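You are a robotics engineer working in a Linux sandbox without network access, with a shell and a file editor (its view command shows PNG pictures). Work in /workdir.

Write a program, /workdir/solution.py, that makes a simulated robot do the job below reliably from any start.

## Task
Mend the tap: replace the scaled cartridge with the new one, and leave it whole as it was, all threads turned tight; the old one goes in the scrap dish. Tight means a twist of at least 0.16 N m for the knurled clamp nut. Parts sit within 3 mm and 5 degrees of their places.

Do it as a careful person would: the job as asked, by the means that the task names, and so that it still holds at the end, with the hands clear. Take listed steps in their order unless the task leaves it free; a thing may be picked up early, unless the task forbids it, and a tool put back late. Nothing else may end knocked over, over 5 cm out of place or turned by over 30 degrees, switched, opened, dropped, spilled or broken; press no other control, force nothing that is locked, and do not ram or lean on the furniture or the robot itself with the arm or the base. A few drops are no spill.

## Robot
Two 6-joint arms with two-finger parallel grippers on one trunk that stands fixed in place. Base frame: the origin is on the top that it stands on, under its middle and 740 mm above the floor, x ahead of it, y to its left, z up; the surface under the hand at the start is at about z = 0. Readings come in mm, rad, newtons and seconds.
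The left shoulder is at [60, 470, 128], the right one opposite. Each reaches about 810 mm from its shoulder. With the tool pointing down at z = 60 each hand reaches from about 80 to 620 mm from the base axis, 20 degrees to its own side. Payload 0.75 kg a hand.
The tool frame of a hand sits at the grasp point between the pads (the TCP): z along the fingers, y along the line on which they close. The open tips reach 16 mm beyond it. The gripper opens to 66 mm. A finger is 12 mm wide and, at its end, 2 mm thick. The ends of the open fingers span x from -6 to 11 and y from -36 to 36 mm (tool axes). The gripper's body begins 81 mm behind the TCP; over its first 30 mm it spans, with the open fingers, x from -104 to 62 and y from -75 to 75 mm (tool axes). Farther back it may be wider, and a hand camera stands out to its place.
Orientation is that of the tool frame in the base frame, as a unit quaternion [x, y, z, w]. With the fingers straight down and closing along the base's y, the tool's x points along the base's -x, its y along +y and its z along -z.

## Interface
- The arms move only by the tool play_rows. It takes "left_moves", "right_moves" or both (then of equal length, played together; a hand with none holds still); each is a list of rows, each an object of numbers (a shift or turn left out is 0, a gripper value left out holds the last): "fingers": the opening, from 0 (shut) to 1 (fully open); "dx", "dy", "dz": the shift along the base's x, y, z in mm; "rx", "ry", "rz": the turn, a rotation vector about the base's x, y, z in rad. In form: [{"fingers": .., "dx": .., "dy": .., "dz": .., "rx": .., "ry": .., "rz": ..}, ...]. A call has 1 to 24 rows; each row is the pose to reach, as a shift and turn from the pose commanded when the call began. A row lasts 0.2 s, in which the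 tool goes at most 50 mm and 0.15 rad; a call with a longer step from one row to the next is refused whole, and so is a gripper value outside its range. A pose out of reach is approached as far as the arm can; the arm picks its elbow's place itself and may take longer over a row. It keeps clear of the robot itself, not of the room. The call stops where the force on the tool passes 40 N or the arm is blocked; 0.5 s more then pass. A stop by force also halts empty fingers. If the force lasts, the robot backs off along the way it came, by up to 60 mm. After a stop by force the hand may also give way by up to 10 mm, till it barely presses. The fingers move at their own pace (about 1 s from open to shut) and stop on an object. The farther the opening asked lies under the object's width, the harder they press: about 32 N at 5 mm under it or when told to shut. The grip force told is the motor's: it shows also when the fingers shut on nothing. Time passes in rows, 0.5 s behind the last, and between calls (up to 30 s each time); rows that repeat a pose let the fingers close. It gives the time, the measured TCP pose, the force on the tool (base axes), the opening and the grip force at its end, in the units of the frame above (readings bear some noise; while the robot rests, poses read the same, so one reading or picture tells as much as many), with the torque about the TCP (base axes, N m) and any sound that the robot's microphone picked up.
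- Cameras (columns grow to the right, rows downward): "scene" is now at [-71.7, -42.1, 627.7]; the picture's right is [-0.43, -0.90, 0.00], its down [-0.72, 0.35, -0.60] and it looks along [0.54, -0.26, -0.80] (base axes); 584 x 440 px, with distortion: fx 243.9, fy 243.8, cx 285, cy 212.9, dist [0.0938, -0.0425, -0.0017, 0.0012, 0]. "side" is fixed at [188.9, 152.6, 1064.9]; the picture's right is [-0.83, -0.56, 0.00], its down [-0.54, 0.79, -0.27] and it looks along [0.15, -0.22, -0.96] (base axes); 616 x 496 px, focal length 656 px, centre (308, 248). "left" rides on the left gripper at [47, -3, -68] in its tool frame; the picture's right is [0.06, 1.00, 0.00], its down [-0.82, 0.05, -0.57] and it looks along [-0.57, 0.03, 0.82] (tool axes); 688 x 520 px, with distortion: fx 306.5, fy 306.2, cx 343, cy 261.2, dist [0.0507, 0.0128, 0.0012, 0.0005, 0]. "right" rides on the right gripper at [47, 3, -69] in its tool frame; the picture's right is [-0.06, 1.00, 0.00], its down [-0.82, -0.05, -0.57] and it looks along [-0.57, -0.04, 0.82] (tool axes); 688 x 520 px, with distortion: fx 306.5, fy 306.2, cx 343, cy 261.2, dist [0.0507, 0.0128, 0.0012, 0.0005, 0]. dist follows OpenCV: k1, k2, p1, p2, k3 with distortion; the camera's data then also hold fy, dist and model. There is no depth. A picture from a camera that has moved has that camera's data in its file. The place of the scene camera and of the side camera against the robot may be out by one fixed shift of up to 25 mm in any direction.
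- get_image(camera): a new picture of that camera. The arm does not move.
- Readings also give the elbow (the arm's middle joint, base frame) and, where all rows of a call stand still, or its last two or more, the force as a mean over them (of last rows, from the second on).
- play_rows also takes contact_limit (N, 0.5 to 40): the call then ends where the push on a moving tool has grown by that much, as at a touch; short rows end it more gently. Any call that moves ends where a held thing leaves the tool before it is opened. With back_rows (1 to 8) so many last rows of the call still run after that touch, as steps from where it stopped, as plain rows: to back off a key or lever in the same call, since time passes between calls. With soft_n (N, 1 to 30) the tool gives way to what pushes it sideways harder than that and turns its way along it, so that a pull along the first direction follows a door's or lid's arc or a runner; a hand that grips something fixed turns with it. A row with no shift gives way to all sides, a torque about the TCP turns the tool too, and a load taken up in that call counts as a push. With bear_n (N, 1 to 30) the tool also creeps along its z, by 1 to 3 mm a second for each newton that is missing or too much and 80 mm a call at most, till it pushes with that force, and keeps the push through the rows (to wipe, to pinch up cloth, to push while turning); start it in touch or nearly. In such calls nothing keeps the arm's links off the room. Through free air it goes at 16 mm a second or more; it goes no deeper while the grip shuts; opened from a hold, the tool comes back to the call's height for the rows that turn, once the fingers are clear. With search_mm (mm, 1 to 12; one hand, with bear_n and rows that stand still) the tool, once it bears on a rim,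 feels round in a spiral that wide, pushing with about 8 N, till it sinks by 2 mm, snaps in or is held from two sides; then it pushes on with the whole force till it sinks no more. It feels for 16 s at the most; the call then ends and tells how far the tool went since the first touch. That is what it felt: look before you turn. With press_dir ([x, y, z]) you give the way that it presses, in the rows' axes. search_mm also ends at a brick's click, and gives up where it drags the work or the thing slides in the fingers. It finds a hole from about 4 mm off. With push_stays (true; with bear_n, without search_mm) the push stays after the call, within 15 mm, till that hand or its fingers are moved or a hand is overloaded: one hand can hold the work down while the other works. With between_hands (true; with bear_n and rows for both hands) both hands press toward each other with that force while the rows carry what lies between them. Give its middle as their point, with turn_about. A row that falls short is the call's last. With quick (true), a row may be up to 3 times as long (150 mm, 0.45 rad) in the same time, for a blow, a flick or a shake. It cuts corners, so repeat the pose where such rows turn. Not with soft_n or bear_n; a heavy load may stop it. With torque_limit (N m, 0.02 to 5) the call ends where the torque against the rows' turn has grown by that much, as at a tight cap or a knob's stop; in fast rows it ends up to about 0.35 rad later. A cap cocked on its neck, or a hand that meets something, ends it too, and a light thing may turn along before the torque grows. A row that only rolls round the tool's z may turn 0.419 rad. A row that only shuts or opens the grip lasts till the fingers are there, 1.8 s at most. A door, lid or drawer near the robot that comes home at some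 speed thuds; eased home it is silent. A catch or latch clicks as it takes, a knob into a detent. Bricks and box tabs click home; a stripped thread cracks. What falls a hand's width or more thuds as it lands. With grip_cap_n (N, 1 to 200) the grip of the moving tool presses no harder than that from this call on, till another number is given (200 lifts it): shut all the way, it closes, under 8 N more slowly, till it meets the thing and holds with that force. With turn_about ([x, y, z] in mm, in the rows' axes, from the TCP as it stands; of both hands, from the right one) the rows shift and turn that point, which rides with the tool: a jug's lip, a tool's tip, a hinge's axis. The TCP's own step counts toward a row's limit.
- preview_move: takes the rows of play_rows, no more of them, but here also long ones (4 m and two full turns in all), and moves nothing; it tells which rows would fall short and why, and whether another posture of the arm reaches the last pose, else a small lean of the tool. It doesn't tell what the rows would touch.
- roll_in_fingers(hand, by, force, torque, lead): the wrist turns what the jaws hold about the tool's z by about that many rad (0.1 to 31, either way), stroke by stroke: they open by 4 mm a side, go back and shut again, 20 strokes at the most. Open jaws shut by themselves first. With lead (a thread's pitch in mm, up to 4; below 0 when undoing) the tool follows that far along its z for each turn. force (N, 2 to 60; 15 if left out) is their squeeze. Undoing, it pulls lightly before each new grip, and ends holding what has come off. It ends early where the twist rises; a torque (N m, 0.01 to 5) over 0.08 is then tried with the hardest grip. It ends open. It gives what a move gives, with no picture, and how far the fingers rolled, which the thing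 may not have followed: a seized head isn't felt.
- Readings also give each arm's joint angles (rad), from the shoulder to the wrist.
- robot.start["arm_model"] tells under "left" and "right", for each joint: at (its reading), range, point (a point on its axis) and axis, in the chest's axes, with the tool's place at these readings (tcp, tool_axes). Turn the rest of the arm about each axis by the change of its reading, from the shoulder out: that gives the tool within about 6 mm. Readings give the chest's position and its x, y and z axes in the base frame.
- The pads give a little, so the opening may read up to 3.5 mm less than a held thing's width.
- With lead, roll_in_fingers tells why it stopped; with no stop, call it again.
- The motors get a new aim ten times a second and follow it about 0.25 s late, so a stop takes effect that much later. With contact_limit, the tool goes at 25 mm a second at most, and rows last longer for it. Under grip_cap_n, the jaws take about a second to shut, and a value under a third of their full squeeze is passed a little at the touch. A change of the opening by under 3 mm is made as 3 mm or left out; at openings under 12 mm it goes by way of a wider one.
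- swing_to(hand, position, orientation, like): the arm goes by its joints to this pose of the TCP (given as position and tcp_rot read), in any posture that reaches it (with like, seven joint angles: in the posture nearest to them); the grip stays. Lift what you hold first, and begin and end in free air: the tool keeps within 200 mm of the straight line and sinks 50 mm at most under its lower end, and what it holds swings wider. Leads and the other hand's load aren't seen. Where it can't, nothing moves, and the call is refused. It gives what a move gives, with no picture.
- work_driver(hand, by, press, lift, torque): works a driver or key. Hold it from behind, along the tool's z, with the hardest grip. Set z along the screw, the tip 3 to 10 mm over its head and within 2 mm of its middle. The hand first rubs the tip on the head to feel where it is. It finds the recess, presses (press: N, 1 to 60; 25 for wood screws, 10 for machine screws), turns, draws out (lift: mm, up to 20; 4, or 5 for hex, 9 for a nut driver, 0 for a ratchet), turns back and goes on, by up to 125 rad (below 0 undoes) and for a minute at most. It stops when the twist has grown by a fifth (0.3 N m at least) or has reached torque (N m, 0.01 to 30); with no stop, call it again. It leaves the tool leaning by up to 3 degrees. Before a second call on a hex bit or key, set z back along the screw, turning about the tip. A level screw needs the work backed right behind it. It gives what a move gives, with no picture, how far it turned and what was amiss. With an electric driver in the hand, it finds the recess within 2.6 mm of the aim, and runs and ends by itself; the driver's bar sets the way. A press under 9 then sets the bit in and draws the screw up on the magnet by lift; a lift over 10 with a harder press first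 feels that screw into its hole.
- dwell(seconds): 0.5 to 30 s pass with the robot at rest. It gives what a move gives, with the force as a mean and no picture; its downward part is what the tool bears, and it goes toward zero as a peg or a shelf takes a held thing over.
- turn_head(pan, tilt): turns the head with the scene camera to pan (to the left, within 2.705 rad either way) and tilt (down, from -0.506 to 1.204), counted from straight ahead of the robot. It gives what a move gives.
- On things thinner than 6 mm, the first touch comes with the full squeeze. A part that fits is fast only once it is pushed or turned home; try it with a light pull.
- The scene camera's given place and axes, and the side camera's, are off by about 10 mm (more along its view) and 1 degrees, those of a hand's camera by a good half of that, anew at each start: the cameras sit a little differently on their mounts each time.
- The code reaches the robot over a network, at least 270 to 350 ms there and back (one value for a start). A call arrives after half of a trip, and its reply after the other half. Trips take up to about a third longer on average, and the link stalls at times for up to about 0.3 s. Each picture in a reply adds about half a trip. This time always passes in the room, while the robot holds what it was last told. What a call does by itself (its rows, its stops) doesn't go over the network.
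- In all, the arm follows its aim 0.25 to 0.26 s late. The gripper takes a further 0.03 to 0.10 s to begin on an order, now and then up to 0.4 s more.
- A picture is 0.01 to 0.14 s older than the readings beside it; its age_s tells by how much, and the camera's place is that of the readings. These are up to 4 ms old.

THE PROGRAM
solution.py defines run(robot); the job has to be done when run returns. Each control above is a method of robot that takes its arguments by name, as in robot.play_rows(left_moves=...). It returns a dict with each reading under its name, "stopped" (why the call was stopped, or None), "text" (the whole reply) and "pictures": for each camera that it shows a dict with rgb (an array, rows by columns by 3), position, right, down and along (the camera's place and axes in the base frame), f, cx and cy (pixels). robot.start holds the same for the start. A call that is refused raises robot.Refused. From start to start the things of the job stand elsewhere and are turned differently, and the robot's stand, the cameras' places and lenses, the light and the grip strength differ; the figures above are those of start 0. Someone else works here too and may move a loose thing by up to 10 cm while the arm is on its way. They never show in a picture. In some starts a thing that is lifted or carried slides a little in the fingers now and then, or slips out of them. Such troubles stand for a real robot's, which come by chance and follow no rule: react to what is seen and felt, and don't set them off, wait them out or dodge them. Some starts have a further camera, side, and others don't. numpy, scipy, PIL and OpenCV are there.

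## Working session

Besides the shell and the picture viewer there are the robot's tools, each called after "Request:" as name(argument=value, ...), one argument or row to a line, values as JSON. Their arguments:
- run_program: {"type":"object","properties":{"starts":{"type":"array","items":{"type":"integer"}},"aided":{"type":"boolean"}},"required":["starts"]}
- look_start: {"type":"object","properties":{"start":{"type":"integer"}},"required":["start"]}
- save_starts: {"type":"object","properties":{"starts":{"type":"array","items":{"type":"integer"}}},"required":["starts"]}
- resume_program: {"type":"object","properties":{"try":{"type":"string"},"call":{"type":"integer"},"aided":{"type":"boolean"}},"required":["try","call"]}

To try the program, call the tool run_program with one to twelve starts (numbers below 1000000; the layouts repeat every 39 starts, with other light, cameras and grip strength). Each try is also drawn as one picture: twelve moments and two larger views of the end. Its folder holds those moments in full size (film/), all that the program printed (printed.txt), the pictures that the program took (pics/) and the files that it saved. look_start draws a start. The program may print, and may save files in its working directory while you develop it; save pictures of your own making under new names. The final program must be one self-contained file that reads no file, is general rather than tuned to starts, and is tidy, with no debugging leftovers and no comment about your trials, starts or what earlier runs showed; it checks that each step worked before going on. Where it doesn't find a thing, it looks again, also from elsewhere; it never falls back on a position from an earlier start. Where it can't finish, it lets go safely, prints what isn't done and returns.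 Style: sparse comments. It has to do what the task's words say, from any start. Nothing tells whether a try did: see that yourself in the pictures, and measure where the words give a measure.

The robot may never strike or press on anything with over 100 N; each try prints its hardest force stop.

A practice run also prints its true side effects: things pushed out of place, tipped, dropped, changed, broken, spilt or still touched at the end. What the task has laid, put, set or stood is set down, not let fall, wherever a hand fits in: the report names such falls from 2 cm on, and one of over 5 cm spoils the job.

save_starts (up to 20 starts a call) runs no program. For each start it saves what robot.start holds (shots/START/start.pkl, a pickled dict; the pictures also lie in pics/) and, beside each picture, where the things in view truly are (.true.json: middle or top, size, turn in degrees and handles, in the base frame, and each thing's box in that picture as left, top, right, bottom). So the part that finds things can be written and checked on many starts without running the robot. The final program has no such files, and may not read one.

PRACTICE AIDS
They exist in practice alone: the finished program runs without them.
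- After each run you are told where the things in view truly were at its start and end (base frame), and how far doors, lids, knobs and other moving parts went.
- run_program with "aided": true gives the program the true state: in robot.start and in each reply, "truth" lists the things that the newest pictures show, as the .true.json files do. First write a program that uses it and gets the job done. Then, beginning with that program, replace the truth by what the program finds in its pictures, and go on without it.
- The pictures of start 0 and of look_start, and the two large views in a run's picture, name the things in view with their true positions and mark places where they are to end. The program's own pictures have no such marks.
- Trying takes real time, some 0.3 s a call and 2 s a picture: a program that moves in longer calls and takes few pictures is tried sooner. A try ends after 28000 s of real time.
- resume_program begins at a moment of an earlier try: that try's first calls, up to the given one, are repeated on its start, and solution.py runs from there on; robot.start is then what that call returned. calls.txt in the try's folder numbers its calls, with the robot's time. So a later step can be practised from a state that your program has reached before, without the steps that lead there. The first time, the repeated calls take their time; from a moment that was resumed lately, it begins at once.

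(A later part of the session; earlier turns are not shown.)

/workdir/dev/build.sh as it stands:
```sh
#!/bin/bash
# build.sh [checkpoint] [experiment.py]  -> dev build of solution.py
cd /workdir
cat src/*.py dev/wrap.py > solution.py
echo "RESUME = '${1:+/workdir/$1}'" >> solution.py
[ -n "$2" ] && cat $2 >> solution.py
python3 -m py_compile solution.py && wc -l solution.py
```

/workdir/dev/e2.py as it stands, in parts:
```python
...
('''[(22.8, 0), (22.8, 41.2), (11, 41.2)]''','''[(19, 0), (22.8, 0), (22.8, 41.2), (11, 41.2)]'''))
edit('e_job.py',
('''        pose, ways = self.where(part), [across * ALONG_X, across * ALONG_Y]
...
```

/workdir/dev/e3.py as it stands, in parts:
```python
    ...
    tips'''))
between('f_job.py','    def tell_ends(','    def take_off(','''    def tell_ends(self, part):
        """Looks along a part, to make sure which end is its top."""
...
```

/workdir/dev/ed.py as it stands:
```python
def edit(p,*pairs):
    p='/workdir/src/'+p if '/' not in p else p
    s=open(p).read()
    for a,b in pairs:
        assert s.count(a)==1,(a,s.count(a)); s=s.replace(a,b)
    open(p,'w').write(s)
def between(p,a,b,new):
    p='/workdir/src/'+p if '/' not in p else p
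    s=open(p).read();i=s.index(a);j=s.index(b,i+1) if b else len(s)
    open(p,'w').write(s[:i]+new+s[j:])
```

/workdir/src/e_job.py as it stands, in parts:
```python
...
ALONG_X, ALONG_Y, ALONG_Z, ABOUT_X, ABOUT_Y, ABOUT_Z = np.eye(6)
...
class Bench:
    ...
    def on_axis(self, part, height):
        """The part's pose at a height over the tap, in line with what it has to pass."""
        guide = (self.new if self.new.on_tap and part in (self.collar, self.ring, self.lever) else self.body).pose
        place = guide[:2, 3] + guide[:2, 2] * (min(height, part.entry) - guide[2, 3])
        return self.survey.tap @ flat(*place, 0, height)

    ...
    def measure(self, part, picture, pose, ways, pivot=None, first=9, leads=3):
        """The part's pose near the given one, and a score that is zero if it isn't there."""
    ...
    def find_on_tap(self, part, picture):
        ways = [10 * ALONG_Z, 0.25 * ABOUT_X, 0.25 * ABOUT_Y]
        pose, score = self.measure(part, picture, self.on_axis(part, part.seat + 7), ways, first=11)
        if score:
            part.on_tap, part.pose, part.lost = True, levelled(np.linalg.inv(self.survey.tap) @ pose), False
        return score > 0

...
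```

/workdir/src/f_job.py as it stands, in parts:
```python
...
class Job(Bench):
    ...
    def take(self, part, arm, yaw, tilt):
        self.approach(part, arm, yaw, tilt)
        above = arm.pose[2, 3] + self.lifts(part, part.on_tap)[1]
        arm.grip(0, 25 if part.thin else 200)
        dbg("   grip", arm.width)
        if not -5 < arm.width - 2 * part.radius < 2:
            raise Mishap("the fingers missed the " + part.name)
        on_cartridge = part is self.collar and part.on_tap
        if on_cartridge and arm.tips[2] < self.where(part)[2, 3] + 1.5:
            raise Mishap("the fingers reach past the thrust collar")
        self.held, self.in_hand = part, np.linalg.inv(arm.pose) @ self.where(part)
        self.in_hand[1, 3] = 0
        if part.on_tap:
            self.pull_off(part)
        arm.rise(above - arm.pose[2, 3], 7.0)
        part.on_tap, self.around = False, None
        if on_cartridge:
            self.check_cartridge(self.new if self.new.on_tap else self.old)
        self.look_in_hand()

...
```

```bash
cd /workdir/dev; python3 - <<'E'
from ed import *
edit('e_job.py',('''        pose, score = self.measure(part, picture, self.on_axis(part, part.seat + 7), ways, first=11)
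        if score:
''','''        pose, score = max(self.measure(part, picture, self.on_axis(part, part.seat), [3 * ALONG_X, 3 * ALONG_Y]),
                          self.measure(part, picture, self.on_axis(part, part.seat + 7), ways, first=11),
                          key=lambda result: result[1])
        if score:
'''))
edit('f_job.py',('''        if not -5 < arm.width - 2 * part.radius < 2:
''','''        if not -5 < arm.width - 2 * part.radius < 2:
            part.lost = part.on_tap
'''))
E
cd ..; python3 dev/final.py; cp -r src src_bak42; cp solution.py solution_042.py
```

```text
1777 lines; longest 120 over 120: 0 docstrings 78 comments 8
unused ['run']
```

Request:
run_program(
  starts=[300,301,302,303,304,305,306,307,308,309,310,311],
)

```text
start 300: the program ran to its end; ended at 1011 s after 560 calls; force stops 0; side effects: none; picture: runs/042_start300/film.png
truly, at the start (base frame, mm): mixer tap body middle [321.0, 107.0, 62.0], turned -64.0 degrees; new cartridge middle [368.0, -123.0, 45.0], turned 175.0 degrees; chrome shroud middle [336.0, 78.0, 129.0], turned -64.0 degrees; tap lever middle [320.0, 110.0, 179.0], turned -64.0 degrees; scrap dish top [279.0, -235.0, 12.0], turned -89.0 degrees; peg tray middle [340.0, -510.0, 15.0], turned -90.0 degrees; peg middle [225.0, -500.0, 8.0], turned -100.0 degrees; green work board middle [357.0, 16.0, 4.0], turned -89.0 degrees; scrap dish middle [279.0, -235.0, 19.0], turned -89.0 degrees; blue pyjama top middle [359.0, 492.0, 36.0], its own corners (two of the hem, then the upper outer ends) [[354.0, 571.0, 5.0], [364.0, 499.0, 5.0], [261.0, 443.0, 5.0], [436.0, 547.0, 5.0]], the middle of its top edge [338.0, 408.0, 9.0], 20% lying open; washing tub middle [350.0, 495.0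, 42.0], turned 180.0 degrees; leaflet middle [635.0, 0.0, 133.0], turned -90.0 degrees
truly, at the end (base frame, mm): mixer tap body middle [321.0, 108.0, 62.0], turned -64.0 degrees; new cartridge middle [336.0, 79.0, 135.0], turned 174.0 degrees; chrome shroud middle [336.0, 78.0, 129.0], turned -68.0 degrees; tap lever middle [320.0, 111.0, 179.0], turned -64.0 degrees; scaled cartridge middle [280.0, -235.0, 49.0], turned -64.0 degrees; scrap dish top [280.0, -235.0, 12.0], turned -89.0 degrees; blue pyjama top middle [359.0, 492.0, 36.0], its own corners (two of the hem, then the upper outer ends) [[354.0, 571.0, 5.0], [364.0, 499.0, 5.0], [261.0, 443.0, 5.0], [436.0, 547.0, 5.0]], the middle of its top edge [338.0, 408.0, 9.0], 20% lying open; washing tub middle [350.0, 495.0, 42.0], turned 180.0 degrees; peg tray middle [340.0, -510.0, 15.0], turned -90.0 degrees; peg middle [225.0, -500.0, 8.0], turned -100.0 degrees; scrap dish middle [280.0, -235.0, 19.0], turned -89.0 degrees

start 301: the program ran to its end; ended at 1429 s after 742 calls; force stops 0; side effects: none; picture: runs/042_start301/film.png
truly, at the start (base frame, mm): mixer tap body middle [408.0, 56.0, 62.0], turned -113.0 degrees; new cartridge middle [413.0, -173.0, 45.0], turned -108.0 degrees; chrome shroud middle [395.0, 26.0, 129.0], turned -113.0 degrees; tap lever middle [409.0, 59.0, 179.0], turned -113.0 degrees; scrap dish top [283.0, -217.0, 12.0], turned -90.0 degrees; scrap dish middle [283.0, -217.0, 19.0], turned -90.0 degrees; green work board middle [361.0, 33.0, 4.0], turned -90.0 degrees; leaflet middle [640.0, 63.0, 133.0], turned -90.0 degrees
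truly, at the end (base frame, mm): mixer tap body middle [405.0, 56.0, 62.0], turned -115.0 degrees; new cartridge middle [391.0, 26.0, 135.0], turned 102.0 degrees; chrome shroud middle [391.0, 26.0, 129.0], turned -115.0 degrees; tap lever middle [406.0, 59.0, 179.0], turned -115.0 degrees; scaled cartridge middle [284.0, -217.0, 49.0], turned -162.0 degrees; scrap dish top [283.0, -217.0, 12.0], turned -90.0 degrees; blue pyjama top middle [360.0, 542.0, 36.0], its own corners (two of the hem, then the upper outer ends) [[355.0, 621.0, 5.0], [364.0, 549.0, 5.0], [261.0, 492.0, 5.0], [436.0, 596.0, 5.0]], the middle of its top edge [338.0, 458.0, 9.0], 20% lying open; washing tub middle [350.0, 545.0, 42.0], turned 180.0 degrees; peg tray middle [340.0, -460.0, 15.0], turned -90.0 degrees; peg middle [225.0, -450.0, 8.0], turned -100.0 degrees; scrap dish middle [283.0, -217.0, 19.0], turned -90.0 degrees
Trying again: the right arm stopped: stopped in row 6 (right hand): the held thing left the tool; the commanded pose is now the measured one
Trying again: the right arm stopped: stopped in row 7 (right hand): the held thing left the tool; the commanded pose is now the measured one
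Trying again: the old cartridge isn't where it should be
Trying again: the left arm stopped: stopped in row 11 (left hand): the held thing left the tool; the commanded pose is now the measured one

start 302: the program ran to its end; ended at 1013 s after 535 calls; force stops 0; side effects: none; picture: runs/042_start302/film.png
truly, at the start (base frame, mm): mixer tap body middle [339.0, 91.0, 62.0], turned -145.0 degrees; new cartridge middle [438.0, -146.0, 45.0], turned 95.0 degrees; chrome shroud middle [313.0, 72.0, 129.0], turned -145.0 degrees; tap lever middle [342.0, 92.0, 179.0], turned -145.0 degrees; scrap dish top [250.0, -217.0, 12.0], turned -92.0 degrees; scrap dish middle [250.0, -217.0, 19.0], turned -92.0 degrees; green work board middle [337.0, 30.0, 4.0], turned -92.0 degrees; leaflet middle [630.0, 18.0, 133.0], turned -90.0 degrees; blue pyjama top middle [360.0, 542.0, 36.0], its own corners (two of the hem, then the upper outer ends) [[355.0, 621.0, 5.0], [364.0, 549.0, 5.0], [261.0, 492.0, 5.0], [436.0, 596.0, 5.0]], the middle of its top edge [338.0, 458.0, 9.0], 20% lying open
truly, at the end (base frame, mm): mixer tap body middle [338.0, 91.0, 62.0], turned -145.0 degrees; new cartridge middle [312.0, 72.0, 135.0], turned 94.0 degrees; chrome shroud middle [312.0, 72.0, 129.0], turned -145.0 degrees; tap lever middle [340.0, 95.0, 179.0], turned -142.0 degrees; scaled cartridge middle [252.0, -214.0, 49.0], turned -145.0 degrees; scrap dish top [250.0, -217.0, 12.0], turned -92.0 degrees; blue pyjama top middle [360.0, 542.0, 36.0], its own corners (two of the hem, then the upper outer ends) [[355.0, 621.0, 5.0], [364.0, 549.0, 5.0], [261.0, 492.0, 5.0], [436.0, 596.0, 5.0]], the middle of its top edge [338.0, 458.0, 9.0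], 20% lying open; washing tub middle [350.0, 545.0, 42.0], turned 180.0 degrees; peg tray middle [340.0, -460.0, 15.0], turned -90.0 degrees; peg middle [225.0, -450.0, 8.0], turned -100.0 degrees; scrap dish middle [250.0, -217.0, 19.0], turned -92.0 degrees

start 303: the program ran to its end; ended at 1012 s after 533 calls; force stops 0; side effects: none; picture: runs/042_start303/film.png
truly, at the start (base frame, mm): mixer tap body middle [287.0, 76.0, 62.0], turned -126.0 degrees; new cartridge middle [330.0, -98.0, 45.0], turned 111.0 degrees; chrome shroud middle [268.0, 50.0, 129.0], turned -126.0 degrees; tap lever middle [289.0, 79.0, 179.0], turned -126.0 degrees; scrap dish top [256.0, -204.0, 12.0], turned -90.0 degrees; scrap dish middle [256.0, -204.0, 19.0], turned -90.0 degrees; green work board middle [335.0, 46.0, 4.0], turned -90.0 degrees; leaflet middle [643.0, 136.0, 133.0], turned -90.0 degrees; blue pyjama top middle [360.0, 542.0, 36.0], its own corners (two of the hem, then the upper outer ends) [[355.0, 621.0, 5.0], [364.0, 549.0, 5.0], [261.0, 492.0, 5.0], [436.0, 596.0, 5.0]], the middle of its top edge [338.0, 458.0, 9.0], 20% lying open
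truly, at the end (base frame, mm): mixer tap body middle [285.0, 76.0, 62.0], turned -128.0 degrees; new cartridge middle [265.0, 50.0, 135.0], turned 109.0 degrees; chrome shroud middle [265.0, 50.0, 129.0], turned -91.0 degrees; tap lever middle [286.0, 79.0, 179.0], turned -126.0 degrees; scaled cartridge middle [260.0, -201.0, 49.0], turned -124.0 degrees; scrap dish top [257.0, -204.0, 12.0], turned -90.0 degrees; blue pyjama top middle [360.0, 542.0, 36.0], its own corners (two of the hem, then the upper outer ends) [[355.0, 621.0, 5.0], [364.0, 549.0, 5.0], [261.0, 492.0, 5.0], [436.0, 596.0, 5.0]], the middle of its top edge [338.0, 458.0, 9.0], 20% lying open; washing tub middle [350.0, 545.0, 42.0], turned 180.0 degrees; peg tray middle [340.0, -460.0, 15.0], turned -90.0 degrees; peg middle [225.0, -450.0, 8.0], turned -100.0 degrees; scrap dish middle [257.0, -204.0, 19.0], turned -90.0 degrees

start 304: the program ran to its end; ended at 1048 s after 596 calls; force stops 2, the hardest at 40 N; side effects: none; picture: runs/042_start304/film.png
truly, at the start (base frame, mm): mixer tap body middle [353.0, 75.0, 62.0], turned -140.0 degrees; new cartridge middle [346.0, -93.0, 45.0], turned 106.0 degrees; chrome shroud middle [328.0, 54.0, 129.0], turned -140.0 degrees; tap lever middle [356.0, 77.0, 179.0], turned -140.0 degrees; scrap dish top [233.0, -206.0, 12.0], turned -94.0 degrees; scrap dish middle [233.0, -206.0, 19.0], turned -94.0 degrees; green work board middle [330.0, 38.0, 4.0], turned -94.0 degrees; leaflet middle [640.0, 50.0, 133.0], turned -89.0 degrees
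truly, at the end (base frame, mm): mixer tap body middle [352.0, 75.0, 62.0], turned -140.0 degrees; new cartridge middle [327.0, 55.0, 135.0], turned 107.0 degrees; chrome shroud middle [327.0, 54.0, 129.0], turned -140.0 degrees; tap lever middle [354.0, 77.0, 179.0], turned -140.0 degrees; scaled cartridge middle [234.0, -189.0, 49.0], turned -139.0 degrees; scrap dish top [233.0, -206.0, 12.0], turned -94.0 degrees; blue pyjama top middle [360.0, 542.0, 36.0], its own corners (two of the hem, then the upper outer ends) [[355.0, 621.0, 5.0], [364.0, 549.0, 5.0], [261.0, 492.0, 5.0], [436.0, 596.0, 5.0]], the middle of its top edge [338.0, 458.0, 9.0], 20% lying open; washing tub middle [350.0, 545.0, 42.0], turned 180.0 degrees; peg tray middle [340.0, -460.0, 15.0], turned -90.0 degrees; peg middle [225.0, -450.0, 8.0], turned -100.0 degrees; scrap dish middle [233.0, -206.0, 19.0], turned -94.0 degrees
Trying again: the limiter ring isn't where it should be

start 305: the program ran to its end; ended at 989 s after 550 calls; force stops 0; side effects: none; picture: runs/042_start305/film.png
truly, at the start (base frame, mm): mixer tap body middle [398.0, 112.0, 62.0], turned -86.0 degrees; new cartridge middle [375.0, -37.0, 45.0], turned 94.0 degrees; chrome shroud middle [401.0, 80.0, 129.0], turned -86.0 degrees; tap lever middle [398.0, 116.0, 179.0], turned -86.0 degrees; scrap dish top [277.0, -193.0, 12.0], turned -91.0 degrees; scrap dish middle [277.0, -193.0, 19.0], turned -91.0 degrees; green work board middle [360.0, 56.0, 4.0], turned -91.0 degrees; leaflet middle [638.0, 52.0, 133.0], turned -90.0 degrees; blue pyjama top middle [360.0, 542.0, 36.0], its own corners (two of the hem, then the upper outer ends) [[355.0, 621.0, 5.0], [364.0, 549.0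, 5.0], [261.0, 492.0, 5.0], [436.0, 596.0, 5.0]], the middle of its top edge [338.0, 458.0, 9.0], 20% lying open
truly, at the end (base frame, mm): mixer tap body middle [396.0, 112.0, 62.0], turned -87.0 degrees; new cartridge middle [398.0, 80.0, 135.0], turned 93.0 degrees; chrome shroud middle [398.0, 80.0, 129.0], turned -87.0 degrees; tap lever middle [397.0, 116.0, 179.0], turned -89.0 degrees; scaled cartridge middle [276.0, -193.0, 49.0], turned -86.0 degrees; scrap dish top [277.0, -193.0, 12.0], turned -91.0 degrees; blue pyjama top middle [360.0, 542.0, 36.0], its own corners (two of the hem, then the upper outer ends) [[355.0, 621.0, 5.0], [364.0, 549.0, 5.0], [261.0, 492.0, 5.0], [436.0, 596.0, 5.0]], the middle of its top edge [338.0, 458.0, 9.0], 20% lying open; peg tray middle [340.0, -460.0, 15.0], turned -90.0 degrees; washing tub middle [350.0, 545.0, 42.0], turned 180.0 degrees; peg middle [225.0, -450.0, 8.0], turned -100.0 degrees; scrap dish middle [277.0, -193.0, 19.0], turned -91.0 degrees

start 306: the program ran to its end; ended at 1048 s after 579 calls; force stops 0; side effects: none; picture: runs/042_start306/film.png
truly, at the start (base frame, mm): mixer tap body middle [337.0, -14.0, 62.0], turned -65.0 degrees; new cartridge middle [444.0, -160.0, 45.0], turned -152.0 degrees; chrome shroud middle [351.0, -44.0, 129.0], turned -65.0 degrees; tap lever middle [336.0, -11.0, 179.0], turned -65.0 degrees; scrap dish top [267.0, -228.0, 12.0], turned -90.0 degrees; scrap dish middle [267.0, -228.0, 19.0], turned -90.0 degrees; blue pyjama top middle [360.0, 542.0, 36.0], its own corners (two of the hem, then the upper outer ends) [[355.0, 621.0, 5.0], [364.0, 549.0, 5.0], [261.0, 492.0, 5.0], [436.0, 596.0, 5.0]], the middle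 of its top edge [338.0, 458.0, 9.0], 20% lying open; washing tub middle [350.0, 545.0, 42.0], turned 180.0 degrees; peg middle [225.0, -450.0, 8.0], turned -100.0 degrees; green work board middle [345.0, 23.0, 4.0], turned -90.0 degrees; peg tray middle [340.0, -460.0, 15.0], turned -90.0 degrees
truly, at the end (base frame, mm): mixer tap body middle [336.0, -17.0, 62.0], turned -66.0 degrees; new cartridge middle [349.0, -46.0, 135.0], turned -153.0 degrees; thrust collar middle [348.0, -46.0, 138.0], turned -86.0 degrees; heat limiter ring middle [348.0, -47.0, 153.0], turned -70.0 degrees; knurled clamp nut middle [349.0, -46.0, 125.0], turned 139.0 degrees; chrome shroud middle [349.0, -46.0, 129.0], turned -66.0 degrees; tap lever middle [334.0, -14.0, 179.0], turned -65.0 degrees; scaled cartridge middle [265.0, -230.0, 49.0], turned -66.0 degrees; scrap dish top [266.0, -228.0, 12.0], turned -90.0 degrees; blue pyjama top middle [360.0, 542.0, 36.0], its own corners (two of the hem, then the upper outer ends) [[355.0, 621.0, 5.0], [364.0, 549.0, 5.0], [261.0, 492.0, 5.0], [436.0, 596.0, 5.0]], the middle of its top edge [338.0, 458.0, 9.0], 20% lying open; washing tub middle [350.0, 545.0, 42.0], turned 180.0 degrees; peg tray middle [340.0, -460.0, 15.0], turned -90.0 degrees; peg middle [225.0, -450.0, 8.0], turned -100.0 degrees; scrap dish middle [266.0, -228.0, 19.0], turned -90.0 degrees
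Trying again: the left arm stopped: stopped in row 11 (left hand): the held thing left the tool; the commanded pose is now the measured one
Trying again: the limiter ring has been moved

start 307: the program ran to its end; ended at 940 s after 517 calls; force stops 0; side effects: none; picture: runs/042_start307/film.png
truly, at the start (base frame, mm): mixer tap body middle [257.0, -35.0, 62.0], turned -77.0 degrees; new cartridge middle [361.0, -170.0, 45.0], turned 91.0 degrees; chrome shroud middle [264.0, -67.0, 129.0], turned -77.0 degrees; tap lever middle [256.0, -32.0, 179.0], turned -77.0 degrees; scrap dish top [267.0, -214.0, 12.0], turned -87.0 degrees; blue pyjama top middle [360.0, 542.0, 36.0], its own corners (two of the hem, then the upper outer ends) [[355.0, 621.0, 5.0], [364.0, 549.0, 5.0], [261.0, 492.0, 5.0], [436.0, 596.0, 5.0]], the middle of its top edge [338.0, 458.0, 9.0], 20% lying open; washing tub middle [350.0, 545.0, 42.0], turned 180.0 degrees; scrap dish middle [267.0, -214.0, 19.0], turned -87.0 degrees; peg middle [225.0, -450.0, 8.0], turned -100.0 degrees; peg tray middle [340.0, -460.0, 15.0], turned -90.0 degrees; green work board middle [333.0, 40.0, 4.0], turned -87.0 degrees
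truly, at the end (base frame, mm): mixer tap body middle [257.0, -36.0, 62.0], turned -78.0 degrees; new cartridge middle [264.0, -67.0, 135.0], turned 91.0 degrees; thrust collar middle [263.0, -67.0, 138.0], turned -125.0 degrees; heat limiter ring middle [264.0, -67.0, 153.0], turned -78.0 degrees; knurled clamp nut middle [264.0, -67.0, 125.0], turned 123.0 degrees; chrome shroud middle [264.0, -67.0, 129.0], turned -78.0 degrees; tap lever middle [255.0, -33.0, 179.0], turned -76.0 degrees; scaled cartridge middle [266.0, -215.0, 49.0], turned -78.0 degrees; scrap dish top [267.0, -214.0, 12.0], turned -87.0 degrees; blue pyjama top middle [360.0, 542.0, 36.0], its own corners (two of the hem, then the upper outer ends) [[355.0, 621.0, 5.0], [364.0, 549.0, 5.0], [261.0, 492.0, 5.0], [436.0, 596.0, 5.0]], the middle of its top edge [338.0, 458.0, 9.0], 20% lying open; washing tub middle [350.0, 545.0, 42.0], turned 180.0 degrees; peg tray middle [340.0, -460.0, 15.0], turned -90.0 degrees; peg middle [225.0, -450.0, 8.0], turned -100.0 degrees; scrap dish middle [267.0, -214.0, 19.0], turned -87.0 degrees

start 308: the program ran to its end; ended at 357 s after 201 calls; force stops 0; side effects: none; picture: runs/042_start308/film.png
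truly, at the start (base frame, mm): mixer tap body middle [354.0, 133.0, 62.0], turned -123.0 degrees; new cartridge middle [477.0, -31.0, 45.0], turned -69.0 degrees; chrome shroud middle [336.0, 106.0, 129.0], turned -123.0 degrees; tap lever middle [356.0, 136.0, 179.0], turned -123.0 degrees; scrap dish top [278.0, -200.0, 12.0], turned -89.0 degrees; scrap dish middle [278.0, -200.0, 19.0], turned -89.0 degrees; green work board middle [354.0, 52.0, 4.0], turned -89.0 degrees; leaflet middle [635.0, 50.0, 133.0], turned -90.0 degrees; blue pyjama top middle [360.0, 542.0, 36.0], its own corners (two of the hem, then the upper outer ends) [[355.0, 621.0, 5.0], [364.0, 549.0, 5.0], [261.0, 492.0, 5.0], [436.0, 596.0, 5.0]], the middle of its top edge [338.0, 458.0, 9.0], 20% lying open; washing tub middle [350.0, 545.0, 42.0], turned 180.0 degrees
truly, at the end (base frame, mm): mixer tap body middle [354.0, 133.0, 62.0], turned -123.0 degrees; new cartridge middle [477.0, -31.0, 45.0], turned -69.0 degrees; heat limiter ring middle [336.0, 106.0, 153.0], turned -123.0 degrees; knurled clamp nut middle [336.0, 106.0, 125.0], turned -122.0 degrees; chrome shroud middle [388.0, 306.0, 39.0], turned -114.0 degrees; tap lever middle [239.0, 258.0, 27.0], turned -121.0 degrees; scaled cartridge middle [336.0, 106.0, 135.0], turned -123.0 degrees; scrap dish top [278.0, -200.0, 12.0], turned -89.0 degrees; blue pyjama top middle [360.0, 542.0, 36.0], its own corners (two of the hem, then the upper outer ends) [[355.0, 621.0, 5.0], [364.0, 549.0, 5.0], [261.0, 492.0, 5.0], [436.0, 596.0, 5.0]], the middle of its top edge [338.0, 458.0, 9.0], 20% lying open; washing tub middle [350.0, 545.0, 42.0], turned 180.0 degrees; peg tray middle [340.0, -460.0, 15.0], turned -90.0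 degrees; peg middle [225.0, -450.0, 8.0], turned -100.0 degrees; scrap dish middle [278.0, -200.0, 19.0], turned -89.0 degrees
Trying again: the lever isn't where it should be
Trying again: the fingers missed the limiter ring
Trying again: the fingers missed the limiter ring
Trying again: the fingers missed the limiter ring
Trying again: the fingers missed the limiter ring
Trying again: the fingers missed the limiter ring
Trying again: the fingers missed the limiter ring
Trying again: the fingers missed the limiter ring
Trying again: the fingers missed the limiter ring
Trying again: the fingers missed the limiter ring
Trying again: the fingers missed the limiter ring
Stopped: it failed too often
Not done: take off the limiter ring; take off the clamp nut; take off the thrust collar; put the old cartridge in the scrap dish; fit the new cartridge; fit the thrust collar; fit the clamp nut; fit the limiter ring; fit the shroud; fit the lever

start 309: the program ran to its end; ended at 969 s after 539 calls; force stops 0; side effects: none; picture: runs/042_start309/film.png
truly, at the start (base frame, mm): mixer tap body middle [377.0, 125.0, 62.0], turned -55.0 degrees; new cartridge middle [333.0, -84.0, 45.0], turned 36.0 degrees; chrome shroud middle [395.0, 98.0, 129.0], turned -55.0 degrees; tap lever middle [375.0, 128.0, 179.0], turned -55.0 degrees; scrap dish top [285.0, -200.0, 12.0], turned -90.0 degrees; peg tray middle [340.0, -460.0, 15.0], turned -90.0 degrees; peg middle [225.0, -450.0, 8.0], turned -100.0 degrees; green work board middle [365.0, 50.0, 4.0], turned -90.0 degrees; scrap dish middle [285.0, -200.0, 19.0], turned -90.0 degrees; leaflet middle [640.0, 58.0, 133.0], turned -90.0 degrees; blue pyjama top middle [359.0, 542.0, 36.0],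 its own corners (two of the hem, then the upper outer ends) [[354.0, 621.0, 5.0], [364.0, 549.0, 5.0], [261.0, 493.0, 5.0], [436.0, 597.0, 5.0]], the middle of its top edge [338.0, 458.0, 9.0], 20% lying open
truly, at the end (base frame, mm): mixer tap body middle [376.0, 126.0, 62.0], turned -55.0 degrees; new cartridge middle [395.0, 99.0, 135.0], turned 35.0 degrees; chrome shroud middle [395.0, 99.0, 129.0], turned -56.0 degrees; tap lever middle [375.0, 128.0, 179.0], turned -56.0 degrees; scaled cartridge middle [288.0, -201.0, 49.0], turned -56.0 degrees; scrap dish top [285.0, -200.0, 12.0], turned -90.0 degrees; blue pyjama top middle [359.0, 542.0, 36.0], its own corners (two of the hem, then the upper outer ends) [[354.0, 621.0, 5.0], [364.0, 549.0, 5.0], [261.0, 493.0, 5.0], [436.0, 597.0, 5.0]], the middle of its top edge [338.0, 458.0, 9.0], 20% lying open; peg tray middle [340.0, -460.0, 15.0], turned -90.0 degrees; washing tub middle [350.0, 545.0, 42.0], turned 180.0 degrees; peg middle [225.0, -450.0, 8.0], turned -100.0 degrees; scrap dish middle [285.0, -200.0, 19.0], turned -90.0 degrees

start 310: the program ran to its end; ended at 956 s after 538 calls; force stops 0; side effects: none; picture: runs/042_start310/film.png
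truly, at the start (base frame, mm): mixer tap body middle [276.0, 143.0, 62.0], turned -98.0 degrees; new cartridge middle [408.0, -70.0, 45.0], turned -106.0 degrees; chrome shroud middle [272.0, 111.0, 129.0], turned -98.0 degrees; tap lever middle [277.0, 146.0, 179.0], turned -98.0 degrees; scrap dish top [260.0, -180.0, 12.0], turned -92.0 degrees; peg tray middle [340.0, -460.0, 15.0], turned -90.0 degrees; peg middle [225.0, -450.0, 8.0], turned -100.0 degrees; green work board middle [347.0, 68.0, 4.0], turned -92.0 degrees; scrap dish middle [260.0, -180.0, 19.0], turned -92.0 degrees; blue pyjama top middle [359.0, 542.0, 36.0], its own corners (two of the hem, then the upper outer ends) [[354.0, 621.0, 5.0], [364.0, 549.0, 5.0], [261.0, 493.0, 5.0], [436.0, 597.0, 5.0]], the middle of its top edge [338.0, 458.0, 9.0], 20% lying open; leaflet middle [635.0, 50.0, 133.0], turned -90.0 degrees; washing tub middle [350.0, 545.0, 42.0], turned 180.0 degrees
truly, at the end (base frame, mm): mixer tap body middle [276.0, 143.0, 62.0], turned -99.0 degrees; new cartridge middle [271.0, 111.0, 135.0], turned -106.0 degrees; chrome shroud middle [271.0, 111.0, 129.0], turned -98.0 degrees; tap lever middle [277.0, 146.0, 179.0], turned -99.0 degrees; scaled cartridge middle [261.0, -183.0, 49.0], turned -99.0 degrees; scrap dish top [261.0, -180.0, 12.0], turned -91.0 degrees; blue pyjama top middle [359.0, 542.0, 36.0], its own corners (two of the hem, then the upper outer ends) [[354.0, 621.0, 5.0], [364.0, 549.0, 5.0], [261.0, 493.0, 5.0], [436.0, 597.0, 5.0]], the middle of its top edge [338.0, 458.0, 9.0], 20% lying open; washing tub middle [350.0, 545.0, 42.0], turned 180.0 degrees; peg tray middle [340.0, -460.0, 15.0], turned -90.0 degrees; peg middle [225.0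, -450.0, 8.0], turned -100.0 degrees; scrap dish middle [261.0, -180.0, 19.0], turned -91.0 degrees
Trying again: the shroud has been moved

start 311: the program ran to its end; ended at 1191 s after 657 calls; force stops 0; side effects: none; picture: runs/042_start311/film.png
truly, at the start (base frame, mm): mixer tap body middle [382.0, 114.0, 62.0], turned -40.0 degrees; new cartridge middle [455.0, -31.0, 45.0], turned -88.0 degrees; chrome shroud middle [407.0, 93.0, 129.0], turned -40.0 degrees; tap lever middle [380.0, 116.0, 179.0], turned -40.0 degrees; scrap dish top [279.0, -222.0, 12.0], turned -90.0 degrees; scrap dish middle [279.0, -222.0, 19.0], turned -90.0 degrees; green work board middle [360.0, 28.0, 4.0], turned -90.0 degrees; leaflet middle [635.0, 50.0, 133.0], turned -90.0 degrees; blue pyjama top middle [360.0, 542.0, 36.0], its own corners (two of the hem, then the upper outer ends) [[355.0, 621.0, 5.0], [364.0, 549.0, 5.0], [261.0, 492.0, 5.0], [436.0, 596.0, 5.0]], the middle of its top edge [338.0, 458.0, 9.0], 20% lying open
truly, at the end (base frame, mm): mixer tap body middle [381.0, 117.0, 62.0], turned -39.0 degrees; new cartridge middle [406.0, 97.0, 135.0], turned -87.0 degrees; chrome shroud middle [406.0, 96.0, 129.0], turned -37.0 degrees; tap lever middle [380.0, 120.0, 179.0], turned -42.0 degrees; scaled cartridge middle [280.0, -221.0, 49.0], turned -37.0 degrees; scrap dish top [279.0, -221.0, 12.0], turned -90.0 degrees; blue pyjama top middle [360.0, 542.0, 36.0], its own corners (two of the hem, then the upper outer ends) [[355.0, 621.0, 5.0], [364.0, 549.0, 5.0], [261.0, 492.0, 5.0], [436.0, 596.0, 5.0]], the middle of its top edge [338.0, 458.0, 9.0], 20% lying open; washing tub middle [350.0, 545.0, 42.0],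 turned 180.0 degrees; peg tray middle [340.0, -460.0, 15.0], turned -90.0 degrees; peg middle [225.0, -450.0, 8.0], turned -100.0 degrees; scrap dish middle [279.0, -221.0, 19.0], turned -90.0 degrees
Trying again: the left arm stopped: stopped in row 9 (left hand): the held thing left the tool; the commanded pose is now the measured one
Trying again: the left arm was held back
Trying again: the place for the old cartridge is taken
```

```bash
cd /workdir; ls runs/042_start308/pics | grep png | tr '\n' ' ' | sed 's/.png//g' | cut -c220-900; echo; cat > dev/x42.py <<'E'
LAST = 4
E
dev/build.sh "" dev/x42.py; grep -v -E 'play_rows$|get_image$' runs/042_start304/calls.txt | head -20
```

```text
60_left 062_left 066_left 073_left 076_left 087_left 089_left 094_left 104_left 107_left 118_left 121_left 123_left 128_left 131_left 134_left 139_left 142_left 145_left 152_left 154_left 157_left 163_left 165_left 168_left 175_left 177_left 180_left 189_left 191_left 194_left 201_left 203_left 206_left 212_left 214_left 217_left 224_left 226_left 229_left 

1885 solution.py
1 1.9 s swing_to
2 4.1 s swing_to
3 5.6 s turn_head
326 586.6 s swing_to
459 816.8 s swing_to
```

Request:
run_program(
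  starts=[308],
  aided=true,
)

```text
start 308: the program ran to its end; ended at 383 s after 217 calls; force stops 0; side effects: none; picture: runs/043_start308/film.png
truly, at the start (base frame, mm): mixer tap body middle [354.0, 133.0, 62.0], turned -123.0 degrees; new cartridge middle [477.0, -31.0, 45.0], turned -69.0 degrees; chrome shroud middle [336.0, 106.0, 129.0], turned -123.0 degrees; tap lever middle [356.0, 136.0, 179.0], turned -123.0 degrees; scrap dish top [278.0, -200.0, 12.0], turned -89.0 degrees; scrap dish middle [278.0, -200.0, 19.0], turned -89.0 degrees; green work board middle [354.0, 52.0, 4.0], turned -89.0 degrees; leaflet middle [635.0, 50.0, 133.0], turned -90.0 degrees; blue pyjama top middle [360.0, 542.0, 36.0], its own corners (two of the hem, then the upper outer ends) [[355.0, 621.0, 5.0], [364.0, 549.0, 5.0], [261.0, 492.0, 5.0], [436.0, 596.0, 5.0]], the middle of its top edge [338.0, 458.0, 9.0], 20% lying open; washing tub middle [350.0, 545.0, 42.0], turned 180.0 degrees
truly, at the end (base frame, mm): mixer tap body middle [354.0, 133.0, 62.0], turned -123.0 degrees; new cartridge middle [477.0, -31.0, 45.0], turned -69.0 degrees; heat limiter ring middle [337.0, 105.0, 153.0], turned -123.0 degrees; knurled clamp nut middle [336.0, 106.0, 125.0], turned -123.0 degrees; chrome shroud middle [391.0, 305.0, 39.0], turned -114.0 degrees; tap lever middle [243.0, 261.0, 27.0], turned -122.0 degrees; scaled cartridge middle [336.0, 105.0, 135.0], turned -123.0 degrees; scrap dish top [279.0, -200.0, 12.0], turned -89.0 degrees; blue pyjama top middle [360.0, 542.0, 36.0], its own corners (two of the hem, then the upper outer ends) [[355.0, 621.0, 5.0], [364.0, 549.0, 5.0], [261.0, 492.0, 5.0], [436.0, 596.0, 5.0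]], the middle of its top edge [338.0, 458.0, 9.0], 20% lying open; washing tub middle [350.0, 545.0, 42.0], turned 180.0 degrees; peg tray middle [340.0, -460.0, 15.0], turned -90.0 degrees; peg middle [225.0, -450.0, 8.0], turned -100.0 degrees; scrap dish middle [279.0, -200.0, 19.0], turned -89.0 degrees
Trying again: the lever isn't where it should be
Trying again: the shroud isn't where it should be
Trying again: the fingers missed the limiter ring
Trying again: the fingers missed the limiter ring
Trying again: the fingers missed the limiter ring
Trying again: the fingers missed the limiter ring
Trying again: the fingers missed the limiter ring
Trying again: the fingers missed the limiter ring
Trying again: the fingers missed the limiter ring
Trying again: the fingers missed the limiter ring
Trying again: the fingers missed the limiter ring
Trying again: the fingers missed the limiter ring
Stopped: it failed too often
Not done: take off the limiter ring
real 585 cpu 36 calls 217 pics 62 t 383
```

```bash
cd /workdir; sed -n '1,/== 1/p' runs/043_start308/dbg.txt | cut -c1-170; sed -n '/== 1/,$p' runs/043_start308/dbg.txt | grep -v -E 'settle|drive' | cut -c1-170 | head -90
```

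```text
   0 p0   == 0 find the things t 0 real 0
   6 p2      search 77 100 [315.35 121.66] 55.88 [ 0.02 -0.01 -0.    0.05  0.01 -0.02]
   8 p3      search 78 100 [325.88 110.96] 56.62 [ 0.05 -0.5  -0.03 -0.02  0.35 -0.29]
  10 p4      look 80 100 [327.87 111.46] 56.83 [-0.31 -0.42 -0.59 -0.14 -0.46  0.24]
  10 p4   facing [1.76 3.19]
  12 p5      look 68 80 [327.44 111.49] 56.89 [ 0.92  0.02  0.24  0.32  0.4  -0.27]
  14 p6      look 77 79 [331.62 109.82] 56.38 [0.14 0.75 1.05 0.02 0.96 0.11]
  16 p7      look 74 75 [329.69 110.45] 56.66 [-0.38  0.15 -0.35  0.06 -0.54  0.37]
  18 p8      look 84 84 [329.29 110.79] 56.67 [ 0.74  0.3  -0.48  0.3  -0.55 -0.32]
  20 p9      look 74 77 [328.85 111.02] 56.76 [-1.    1.06  0.29 -0.15 -0.67 -0.03]
  23 p10     search 60 65 [335.11 108.27] 56.12 [ 0.04  0.01 -0.04 -0.05  0.   -0.01]
  25 p11     search 29 55 [334.17 109.02] 56.16 [-0.62 -0.28  0.01 -0.13  0.25  0.31]
  27 p12     search 41 63 [340.57 104.78] 54.96 [-0.3  -0.05  0.11  0.09  0.16  0.32]
  29 p13     look 86 86 [343.37 104.95] 55.44 [ 1.66 -0.41  0.26  1.11  0.97 -0.33]
  31 p14     look 23 82 [342.98 104.86] 55.44 [ 0.01  0.25  0.46  0.01  0.24 -0.01]
  31 p14     search 41 82 [345.16 102.3 ] 55.13 [0.3  0.17 0.47 0.22 0.39 0.07]
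  31 p14     search 42 82 [345.13 102.14] 55.11 [0.32 0.15 0.44 0.25 0.39 0.08]
  34 p15     look 22 51 [342.95 105.37] 54.63 [-0.09  0.01  0.01  0.05 -0.06  0.08]
  34 p15     search 50 50 [333.39  92.33] 54.6 [-0.14  0.34  0.28 -0.3  -0.03  0.09]
  36 p16     look 87 87 [333.43  93.62] 55.38 [ 0.38 -1.39 -1.47  0.09 -1.1  -0.29]
  38 p17     look 32 79 [332.19  92.73] 55.47 [-0.19  0.17  0.5   0.24  0.4  -0.04]
  38 p17     search 77 80 [338.37  86.99] 56.48 [ 0.19  0.16  0.18  0.6  -0.15  0.1 ]
  38 p17     look 76 77 [340.   105.08] 55.67 [0. 0. 0. 0. 0. 0.]
  38 p17     look 75 77 [336.63 104.86] 55.59 [-0.   -0.    0.    0.01  0.    0.  ]
  38 p17     look 77 77 [341.94 101.18] 56.03 [ 0.09 -0.26 -0.07 -0.1   0.12 -0.26]
  38 p17     look 79 80 [342.13 104.61] 55.57 [-0.16 -0.62 -0.65 -0.06 -0.46  0.2 ]
  38 p17     look 68 80 [341.29 104.66] 55.64 [ 0.81  0.09  0.39  0.3   0.51 -0.21]
  38 p17     look 76 79 [342.65 104.07] 55.38 [0.24 0.82 1.17 0.12 1.11 0.13]
  38 p17     look 75 75 [342.62 104.17] 55.44 [-0.3   0.02 -0.47  0.23 -0.65  0.45]
  38 p17     look 84 84 [342.44 104.44] 55.4 [ 0.81  0.25 -0.51  0.42 -0.63 -0.28]
  38 p17     look 74 77 [342.48 104.45] 55.44 [-0.96  1.04  0.31 -0.07 -0.67  0.01]
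  38 p17     look 60 65 [340.12 105.59] 55.66 [-0.   -0.   -0.01 -0.    0.01 -0.  ]
  38 p17     look 30 63 [343.74 104.02] 55.28 [-0.2  -0.32  0.05  0.11  0.24  0.3 ]
  38 p17     look 87 87 [343.36 103.4 ] 55.36 [ 3.12 -1.48 -0.06  2.47  1.51 -0.72]
  38 p17     look 21 51 [343.43 103.39] 55.33 [-0.19 -0.12  0.   -0.17  0.08  0.1 ]
  38 p17     search 50 57 [335.07  91.  ] 54.07 [-0.19  0.13  0.03 -0.27 -0.14  0.04]
  38 p17     look 66 83 [335.36  92.81] 54.66 [ 0.74 -1.05 -1.48  0.54 -1.44 -0.21]
  38 p17     look 29 79 [334.63  92.18] 54.76 [-0.27  0.19  0.44  0.33  0.26  0.11]
  38 p17     search 77 80 [341.65  85.42] 56.25 [ 0.12  0.59  0.59  1.14 -0.18  0.26]
  38 p17  calib [ 2.1   1.44 -3.39 -2.98  0.19 -1.03] [ 0.71 -7.4  16.81] [-2.06 -0.44 -0.15  2.93  1.72 -4.21] [5.14 4.28 7.18]
  38 p17    find dish (np.float32(0.609768), array([ 276., -200.,    0.])) (np.float64(1.0), np.float64(1.0))
  38 p17    find new cartridge 0.41 [463.31 -40.32]
  38 p17  == 1 take off the lever t 91 real 120
  38 p17  == 1 take off the lever t 91 real 120
  38 p17   plan lever park left [-98.78   0.  ] [235.09 213.76   8.  ]
  41 p18     look 2 18 [341.19  85.72] 56.18 [-0.69 -0.83 -0.87 -0.11 -0.61  0.42]
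  41 p18     measure lever outline 0.16 colour 0.33 [-5.83  3.96  0.  ] tilt [0. 0.] spin 0.0 at [335.36  89.68 160.  ]
Trying again: the lever isn't where it should be
  41 p18  == 1 take off the lever t 107 real 135
  42 p19     look 2 18 [340.79  85.93] 56.14 [-0.59 -0.69 -0.7  -0.05 -0.47  0.38]
  42 p19     measure lever outline 0.15 colour 0.33 [-4.64  2.85  0.  ] tilt [0. 0.] spin 0.0 at [336.15  88.78 160.  ]
  42 p19     measure lever outline 0.22 colour 0.25 [ 0.    0.   14.01] tilt [-7.89 16.73] spin 0.0 at [340.79  85.93 181.01]
  44 p20     look 0 65 [340.54  86.32] 56.25 [-0.96  1.11  0.91 -1.25  0.59 -0.15]
  44 p20     search 66 66 [342.   103.02] 55.5 [-0.9   0.92  0.73 -1.14  0.68 -0.15]
  44 p20     measure lever outline 0.57 colour 1.0 [-2.46  0.6   0.  ] tilt [0. 0.] spin -0.38 at [339.54 103.63 160.  ]
  44 p20     measure lever outline 0.53 colour 1.0 [ 0.    0.   -7.81] tilt [-2.23 -1.13] spin 0.2 at [342.   103.02 159.19]
  44 p20   plan lever park left [-97.65   0.  ] [234.92 229.35   8.  ]
  46 p21     look 13 19 [341.52 103.43] 55.25 [-0.55 -0.63 -0.59 -0.36 -0.22  0.16]
  46 p21     measure lever outline 0.44 colour 1.0 [3.5  4.78 0.  ] tilt [0. 0.] spin -0.41 at [342.57 108.82 160.  ]
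  46 p21        T lever [336.4 105.8] z [160.0, 198.0] yaw -123.0 tilt 0
  49 p22     look 14 18 [342.66 104.57] 55.17 [-0.22 -0.63 -0.42  0.17 -0.01  0.27]
  49 p22     measure lever outline 0.41 colour 1.0 [-0.88  0.24  0.  ] tilt [0. 0.] spin 0.05 at [342.84 110.2  160.  ]
  49 p22        T lever [336.4 105.8] z [160.0, 198.0] yaw -123.0 tilt 0
  51 p22     grip 45.2
  58 p23     look 19 19 [343.66 106.44] 55.2 [-0.16 -0.26 -0.35  0.01 -0.21  0.17]
  58 p23     measure lever outline 0.59 colour 1.0 [-0.49 -7.32 -3.83] tilt [-0.42  0.6 ] spin 3.91 at [339.7   99.98 175.75]
  58 p23     measure lever outline 0.63 colour 1.0 [-0.11 -1.02 -0.56] tilt [-0.12  2.49] spin 0.35 at [339.59  98.96 175.19]
  58 p23     measure lever outline 0.63 colour 1.0 [0.01 0.07 0.04] tilt [-0.14  2.4 ] spin 0.02 at [339.6   99.03 175.23]
  58 p23     measure lever outline 0.36 colour 0.92 [-0.03 -0.06  4.48] tilt [ 3.81 27.43] spin 0.0 at [339.03  99.24 179.66]
  58 p23     measure lever outline 0.51 colour 1.0 [-0.82 -5.24  1.97] tilt [0.87 8.76] spin 5.81 at [338.9   98.25 174.65]
  58 p23     measure lever outline 0.55 colour 1.0 [-1.48 -9.12  3.62] tilt [-0.23  1.84] spin 4.06 at [339.    99.15 175.39]
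  58 p23     measure lever outline 0.44 colour 1.0 [ -2.19 -13.37   3.41] tilt [-1.95 -9.03] spin -0.11 at [339.05  99.7  175.99]
  58 p23     measure lever outline 0.3 colour 1.0 [ 0.22  1.75 11.5 ] tilt [ -7.25 -42.25] spin 0.0 at [342.13 119.05 186.51]
  58 p23     in hand [-5.99  0.72 26.71] [ 2.54 -0.62] width 41.4
  58 p23        T lever [334.   97.8] z [177.0, 216.0] yaw -120.0 tilt 1
  60 p24     look 21 23 [341.29 103.28] 55.44 [-0.57 -0.12  0.27 -0.17  0.34  0.26]
  60 p24     measure lever outline 0.59 colour 1.0 [0.1  0.08 0.04] tilt [-0.03  0.42] spin 0.02 at [235.28 228.3   94.61]
  60 p24     measure lever outline 0.59 colour 1.0 [-0.01  0.    0.  ] tilt [-0.03  0.42] spin -0.06 at [235.27 228.3   94.61]
  60 p24     measure lever outline 0.59 colour 1.0 [0.01 0.04 0.06] tilt [-0.05  0.29] spin 0.03 at [235.28 228.34  94.67]
  60 p24     in hand [-5.88  0.81 26.67] [ 2.54 -0.62] width 41.4
  60 p24        T lever [224.4 228.8] z [95.0, 135.0] yaw -123.0 tilt 1
  66 p24     down at [236.13 228.53   4.6 ]
  70 p25     look 38 47 [343.54 101.32] 55.53 [0.19 0.33 0.83 0.35 0.64 0.1 ]
  70 p25     measure lever outline 0.54 colour 1.0 [-1.45  1.96  0.  ] tilt [0. 0.] spin -0.12 at [234.67 230.49   8.  ]
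  70 p25        T lever [223.9 231.5] z [8.0, 46.0] yaw -122.0 tilt 0
  70 p25  == 2 take off the shroud t 156 real 225
  70 p25   plan shroud park left [-52.44   0.  ] [399.84 303.67   8.  ]
  72 p26     look 9 31 [343.38 101.11] 55.39 [-0.04 -0.33 -0.28  0.13 -0.15  0.04]
  72 p26     search 20 21 [333.33 106.95] 53.96 [-0.02 -0.39 -0.32  0.09 -0.12  0.03]
  72 p26     search 5 52 [365.17  71.29] 105.02 [ 0.04 -0.28 -0.27  0.19 -0.17  0.02]
  72 p26     measure shroud outline 0.4 colour 1.0 [-9.15  5.02  0.  ] tilt [0. 0.] spin 0.0 at [334.38 106.34  98.  ]
  72 p26        T shroud [336. 106.] z [98.0, 160.0] yaw -114.0 tilt 0
  76 p27     look 15 19 [337.5  104.49] 54.95 [-0.23  0.3   0.1  -0.08  0.01  0.06]
  76 p27     measure shroud outline 0.31 colour 0.99 [ 2.58 -1.21  0.  ] tilt [0. 0.] spin 0.0 at [330.97 108.39  98.  ]
Trying again: the shroud isn't where it should be
  79 p27  == 2 take off the shroud t 174 real 243
  80 p28     look 23 29 [336.91 106.17] 55.99 [-0.07 -0.09 -0.15 -0.07  0.    0.04]
  80 p28     measure shroud outline 0.45 colour 1.0 [-2.29 -0.51  0.  ] tilt [0. 0.] spin 0.0 at [334.62 105.67  98.  ]
  80 p28     measure shroud outline 0.48 colour 1.0 [  0.     0.   -10.59] tilt [-2.12 -0.98] spin 0.0 at [336.91 106.17  94.41]
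  80 p28   plan shroud park left [-52.72   0.  ] [399.77 303.73   8.  ]
  82 p29     look 26 32 [336.68 106.21] 56.03 [-0.09 -0.07 -0.03  0.    0.07  0.05]
  82 p29     measure shroud outline 0.61 colour 1.0 [-2.1  -1.12  0.  ] tilt [0. 0.] spin 0.0 at [334.59 105.08  94.41]
  82 p29        T shroud [336. 106.] z [98.0, 160.0] yaw -114.0 tilt 0
  85 p30     look 18 22 [337.22 105.28] 55.69 [-0.1   0.09  0.28  0.11  0.27  0.09]
  85 p30     measure shroud outline 0.46 colour 1.0 [-0.29  0.08  0.  ] tilt [0. 0.] spin 0.0 at [334.83 104.25  94.41]
  85 p30        T shroud [336. 106.] z [98.0, 160.0] yaw -114.0 tilt 0
  87 p30     grip 49.8
  94 p31     look 24 31 [336.09 106.42] 55.82 [-0.03 -0.42 -0.52 -0.06 -0.35 -0.01]
  94 p31     measure shroud outline 0.59 colour 1.0 [0.19 0.23 0.44] tilt [ 0.03 -0.04] spin 0.0 at [335.08 103.87 179.75]
  94 p31     measure shroud outline 0.64 colour 1.0 [ 0.26 -0.29  0.06] tilt [-0.27  0.36] spin 0.0 at [335.34 103.58 179.82]
  94 p31     measure shroud outline 0.64 colour 1.0 [ 0.04 -0.05  0.  ] tilt [-0.31  0.41] spin 0.0 at [335.38 103.53 179.82]
  94 p31     in hand [ 3.27  0.33 46.3 ] [0.21 0.15] width 49.8
  94 p31        T shroud [338. 103.] z [183.0, 244.0] yaw -114.0 tilt 0
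  96 p32     look 3 25 [336.75 105.94] 55.47 [ 1.34  0.4   0.08  0.9  -0.23 -0.25]
  96 p32     search 17 24 [320.21 120.78] 46.44 [ 1.22  0.26 -0.25  0.93 -0.44 -0.13]
  96 p32     search 17 24 [320.14 120.92] 46.37 [ 1.26  0.3  -0.18  0.91 -0.4  -0.17]
  96 p32     measure shroud outline 0.65 colour 1.0 [ 0.02 -0.12 -0.11] tilt [-0.15 -0.24] spin 0.0 at [400.31 304.3   90.55]
  96 p32     measure shroud outline 0.65 colour 1.0 [ 0.03 -0.02  0.  ] tilt [-0.19 -0.19] spin 0.0 at [400.34 304.28  90.55]
  96 p32     measure shroud outline 0.65 colour 1.0 [ 0.04 -0.06 -0.02] tilt [-0.19 -0.19] spin 0.0 at [400.35 304.24  90.54]
  96 p32     in hand [ 3.16  0.27 46.41] [0.21 0.15] width 49.8
  96 p32        T shroud [394. 305.] z [93.0, 154.0] yaw -114.0 tilt 0
 102 p32     down at [399.74 302.39   3.59]
 106 p33     look 13 34 [335.9  107.44] 55.96 [ 0.63  0.07 -0.22  0.54 -0.29  0.02]
 106 p33     search 13 34 [335.78 107.62] 55.9 [ 0.62  0.13 -0.17  0.52 -0.28  0.02]
 106 p33     search 2 45 [315.84 145.26] 21.48 [ 0.61  0.13 -0.18  0.52 -0.28  0.03]
 106 p33     measure shroud outline 0.38 colour 1.0 [-1.94  2.18  0.  ] tilt [0. 0.] spin 0.0 at [397.8  304.57   8.  ]
 106 p33     measure shroud outline 0.35 colour 1.0 [ 0.83 -1.34  0.  ] tilt [ 0. -0.] spin 0.0 at [398.63 303.23  69.4 ]
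 106 p33        T shroud [391. 305.] z [8.0, 69.0] yaw -114.0 tilt 0
 106 p33  == 3 take off the limiter ring t 218 real 334
 106 p33   plan limiter ring park left [-52.79   0.  ] [232.85 -10.2    8.  ]
 108 p34     look 31 39 [336.07 106.58] 56.17 [-0.08  0.01  0.1  -0.1   0.2   0.03]
 108 p34     measure limiter ring outline 0.53 colour 0.88 [-1.52 -1.09  0.  ] tilt [0. 0.] spin 0.0 at [334.55 105.49 149.  ]
 108 p34        T limiter ring [337. 105.] z [149.0, 158.0] yaw -123.0 tilt 1
```

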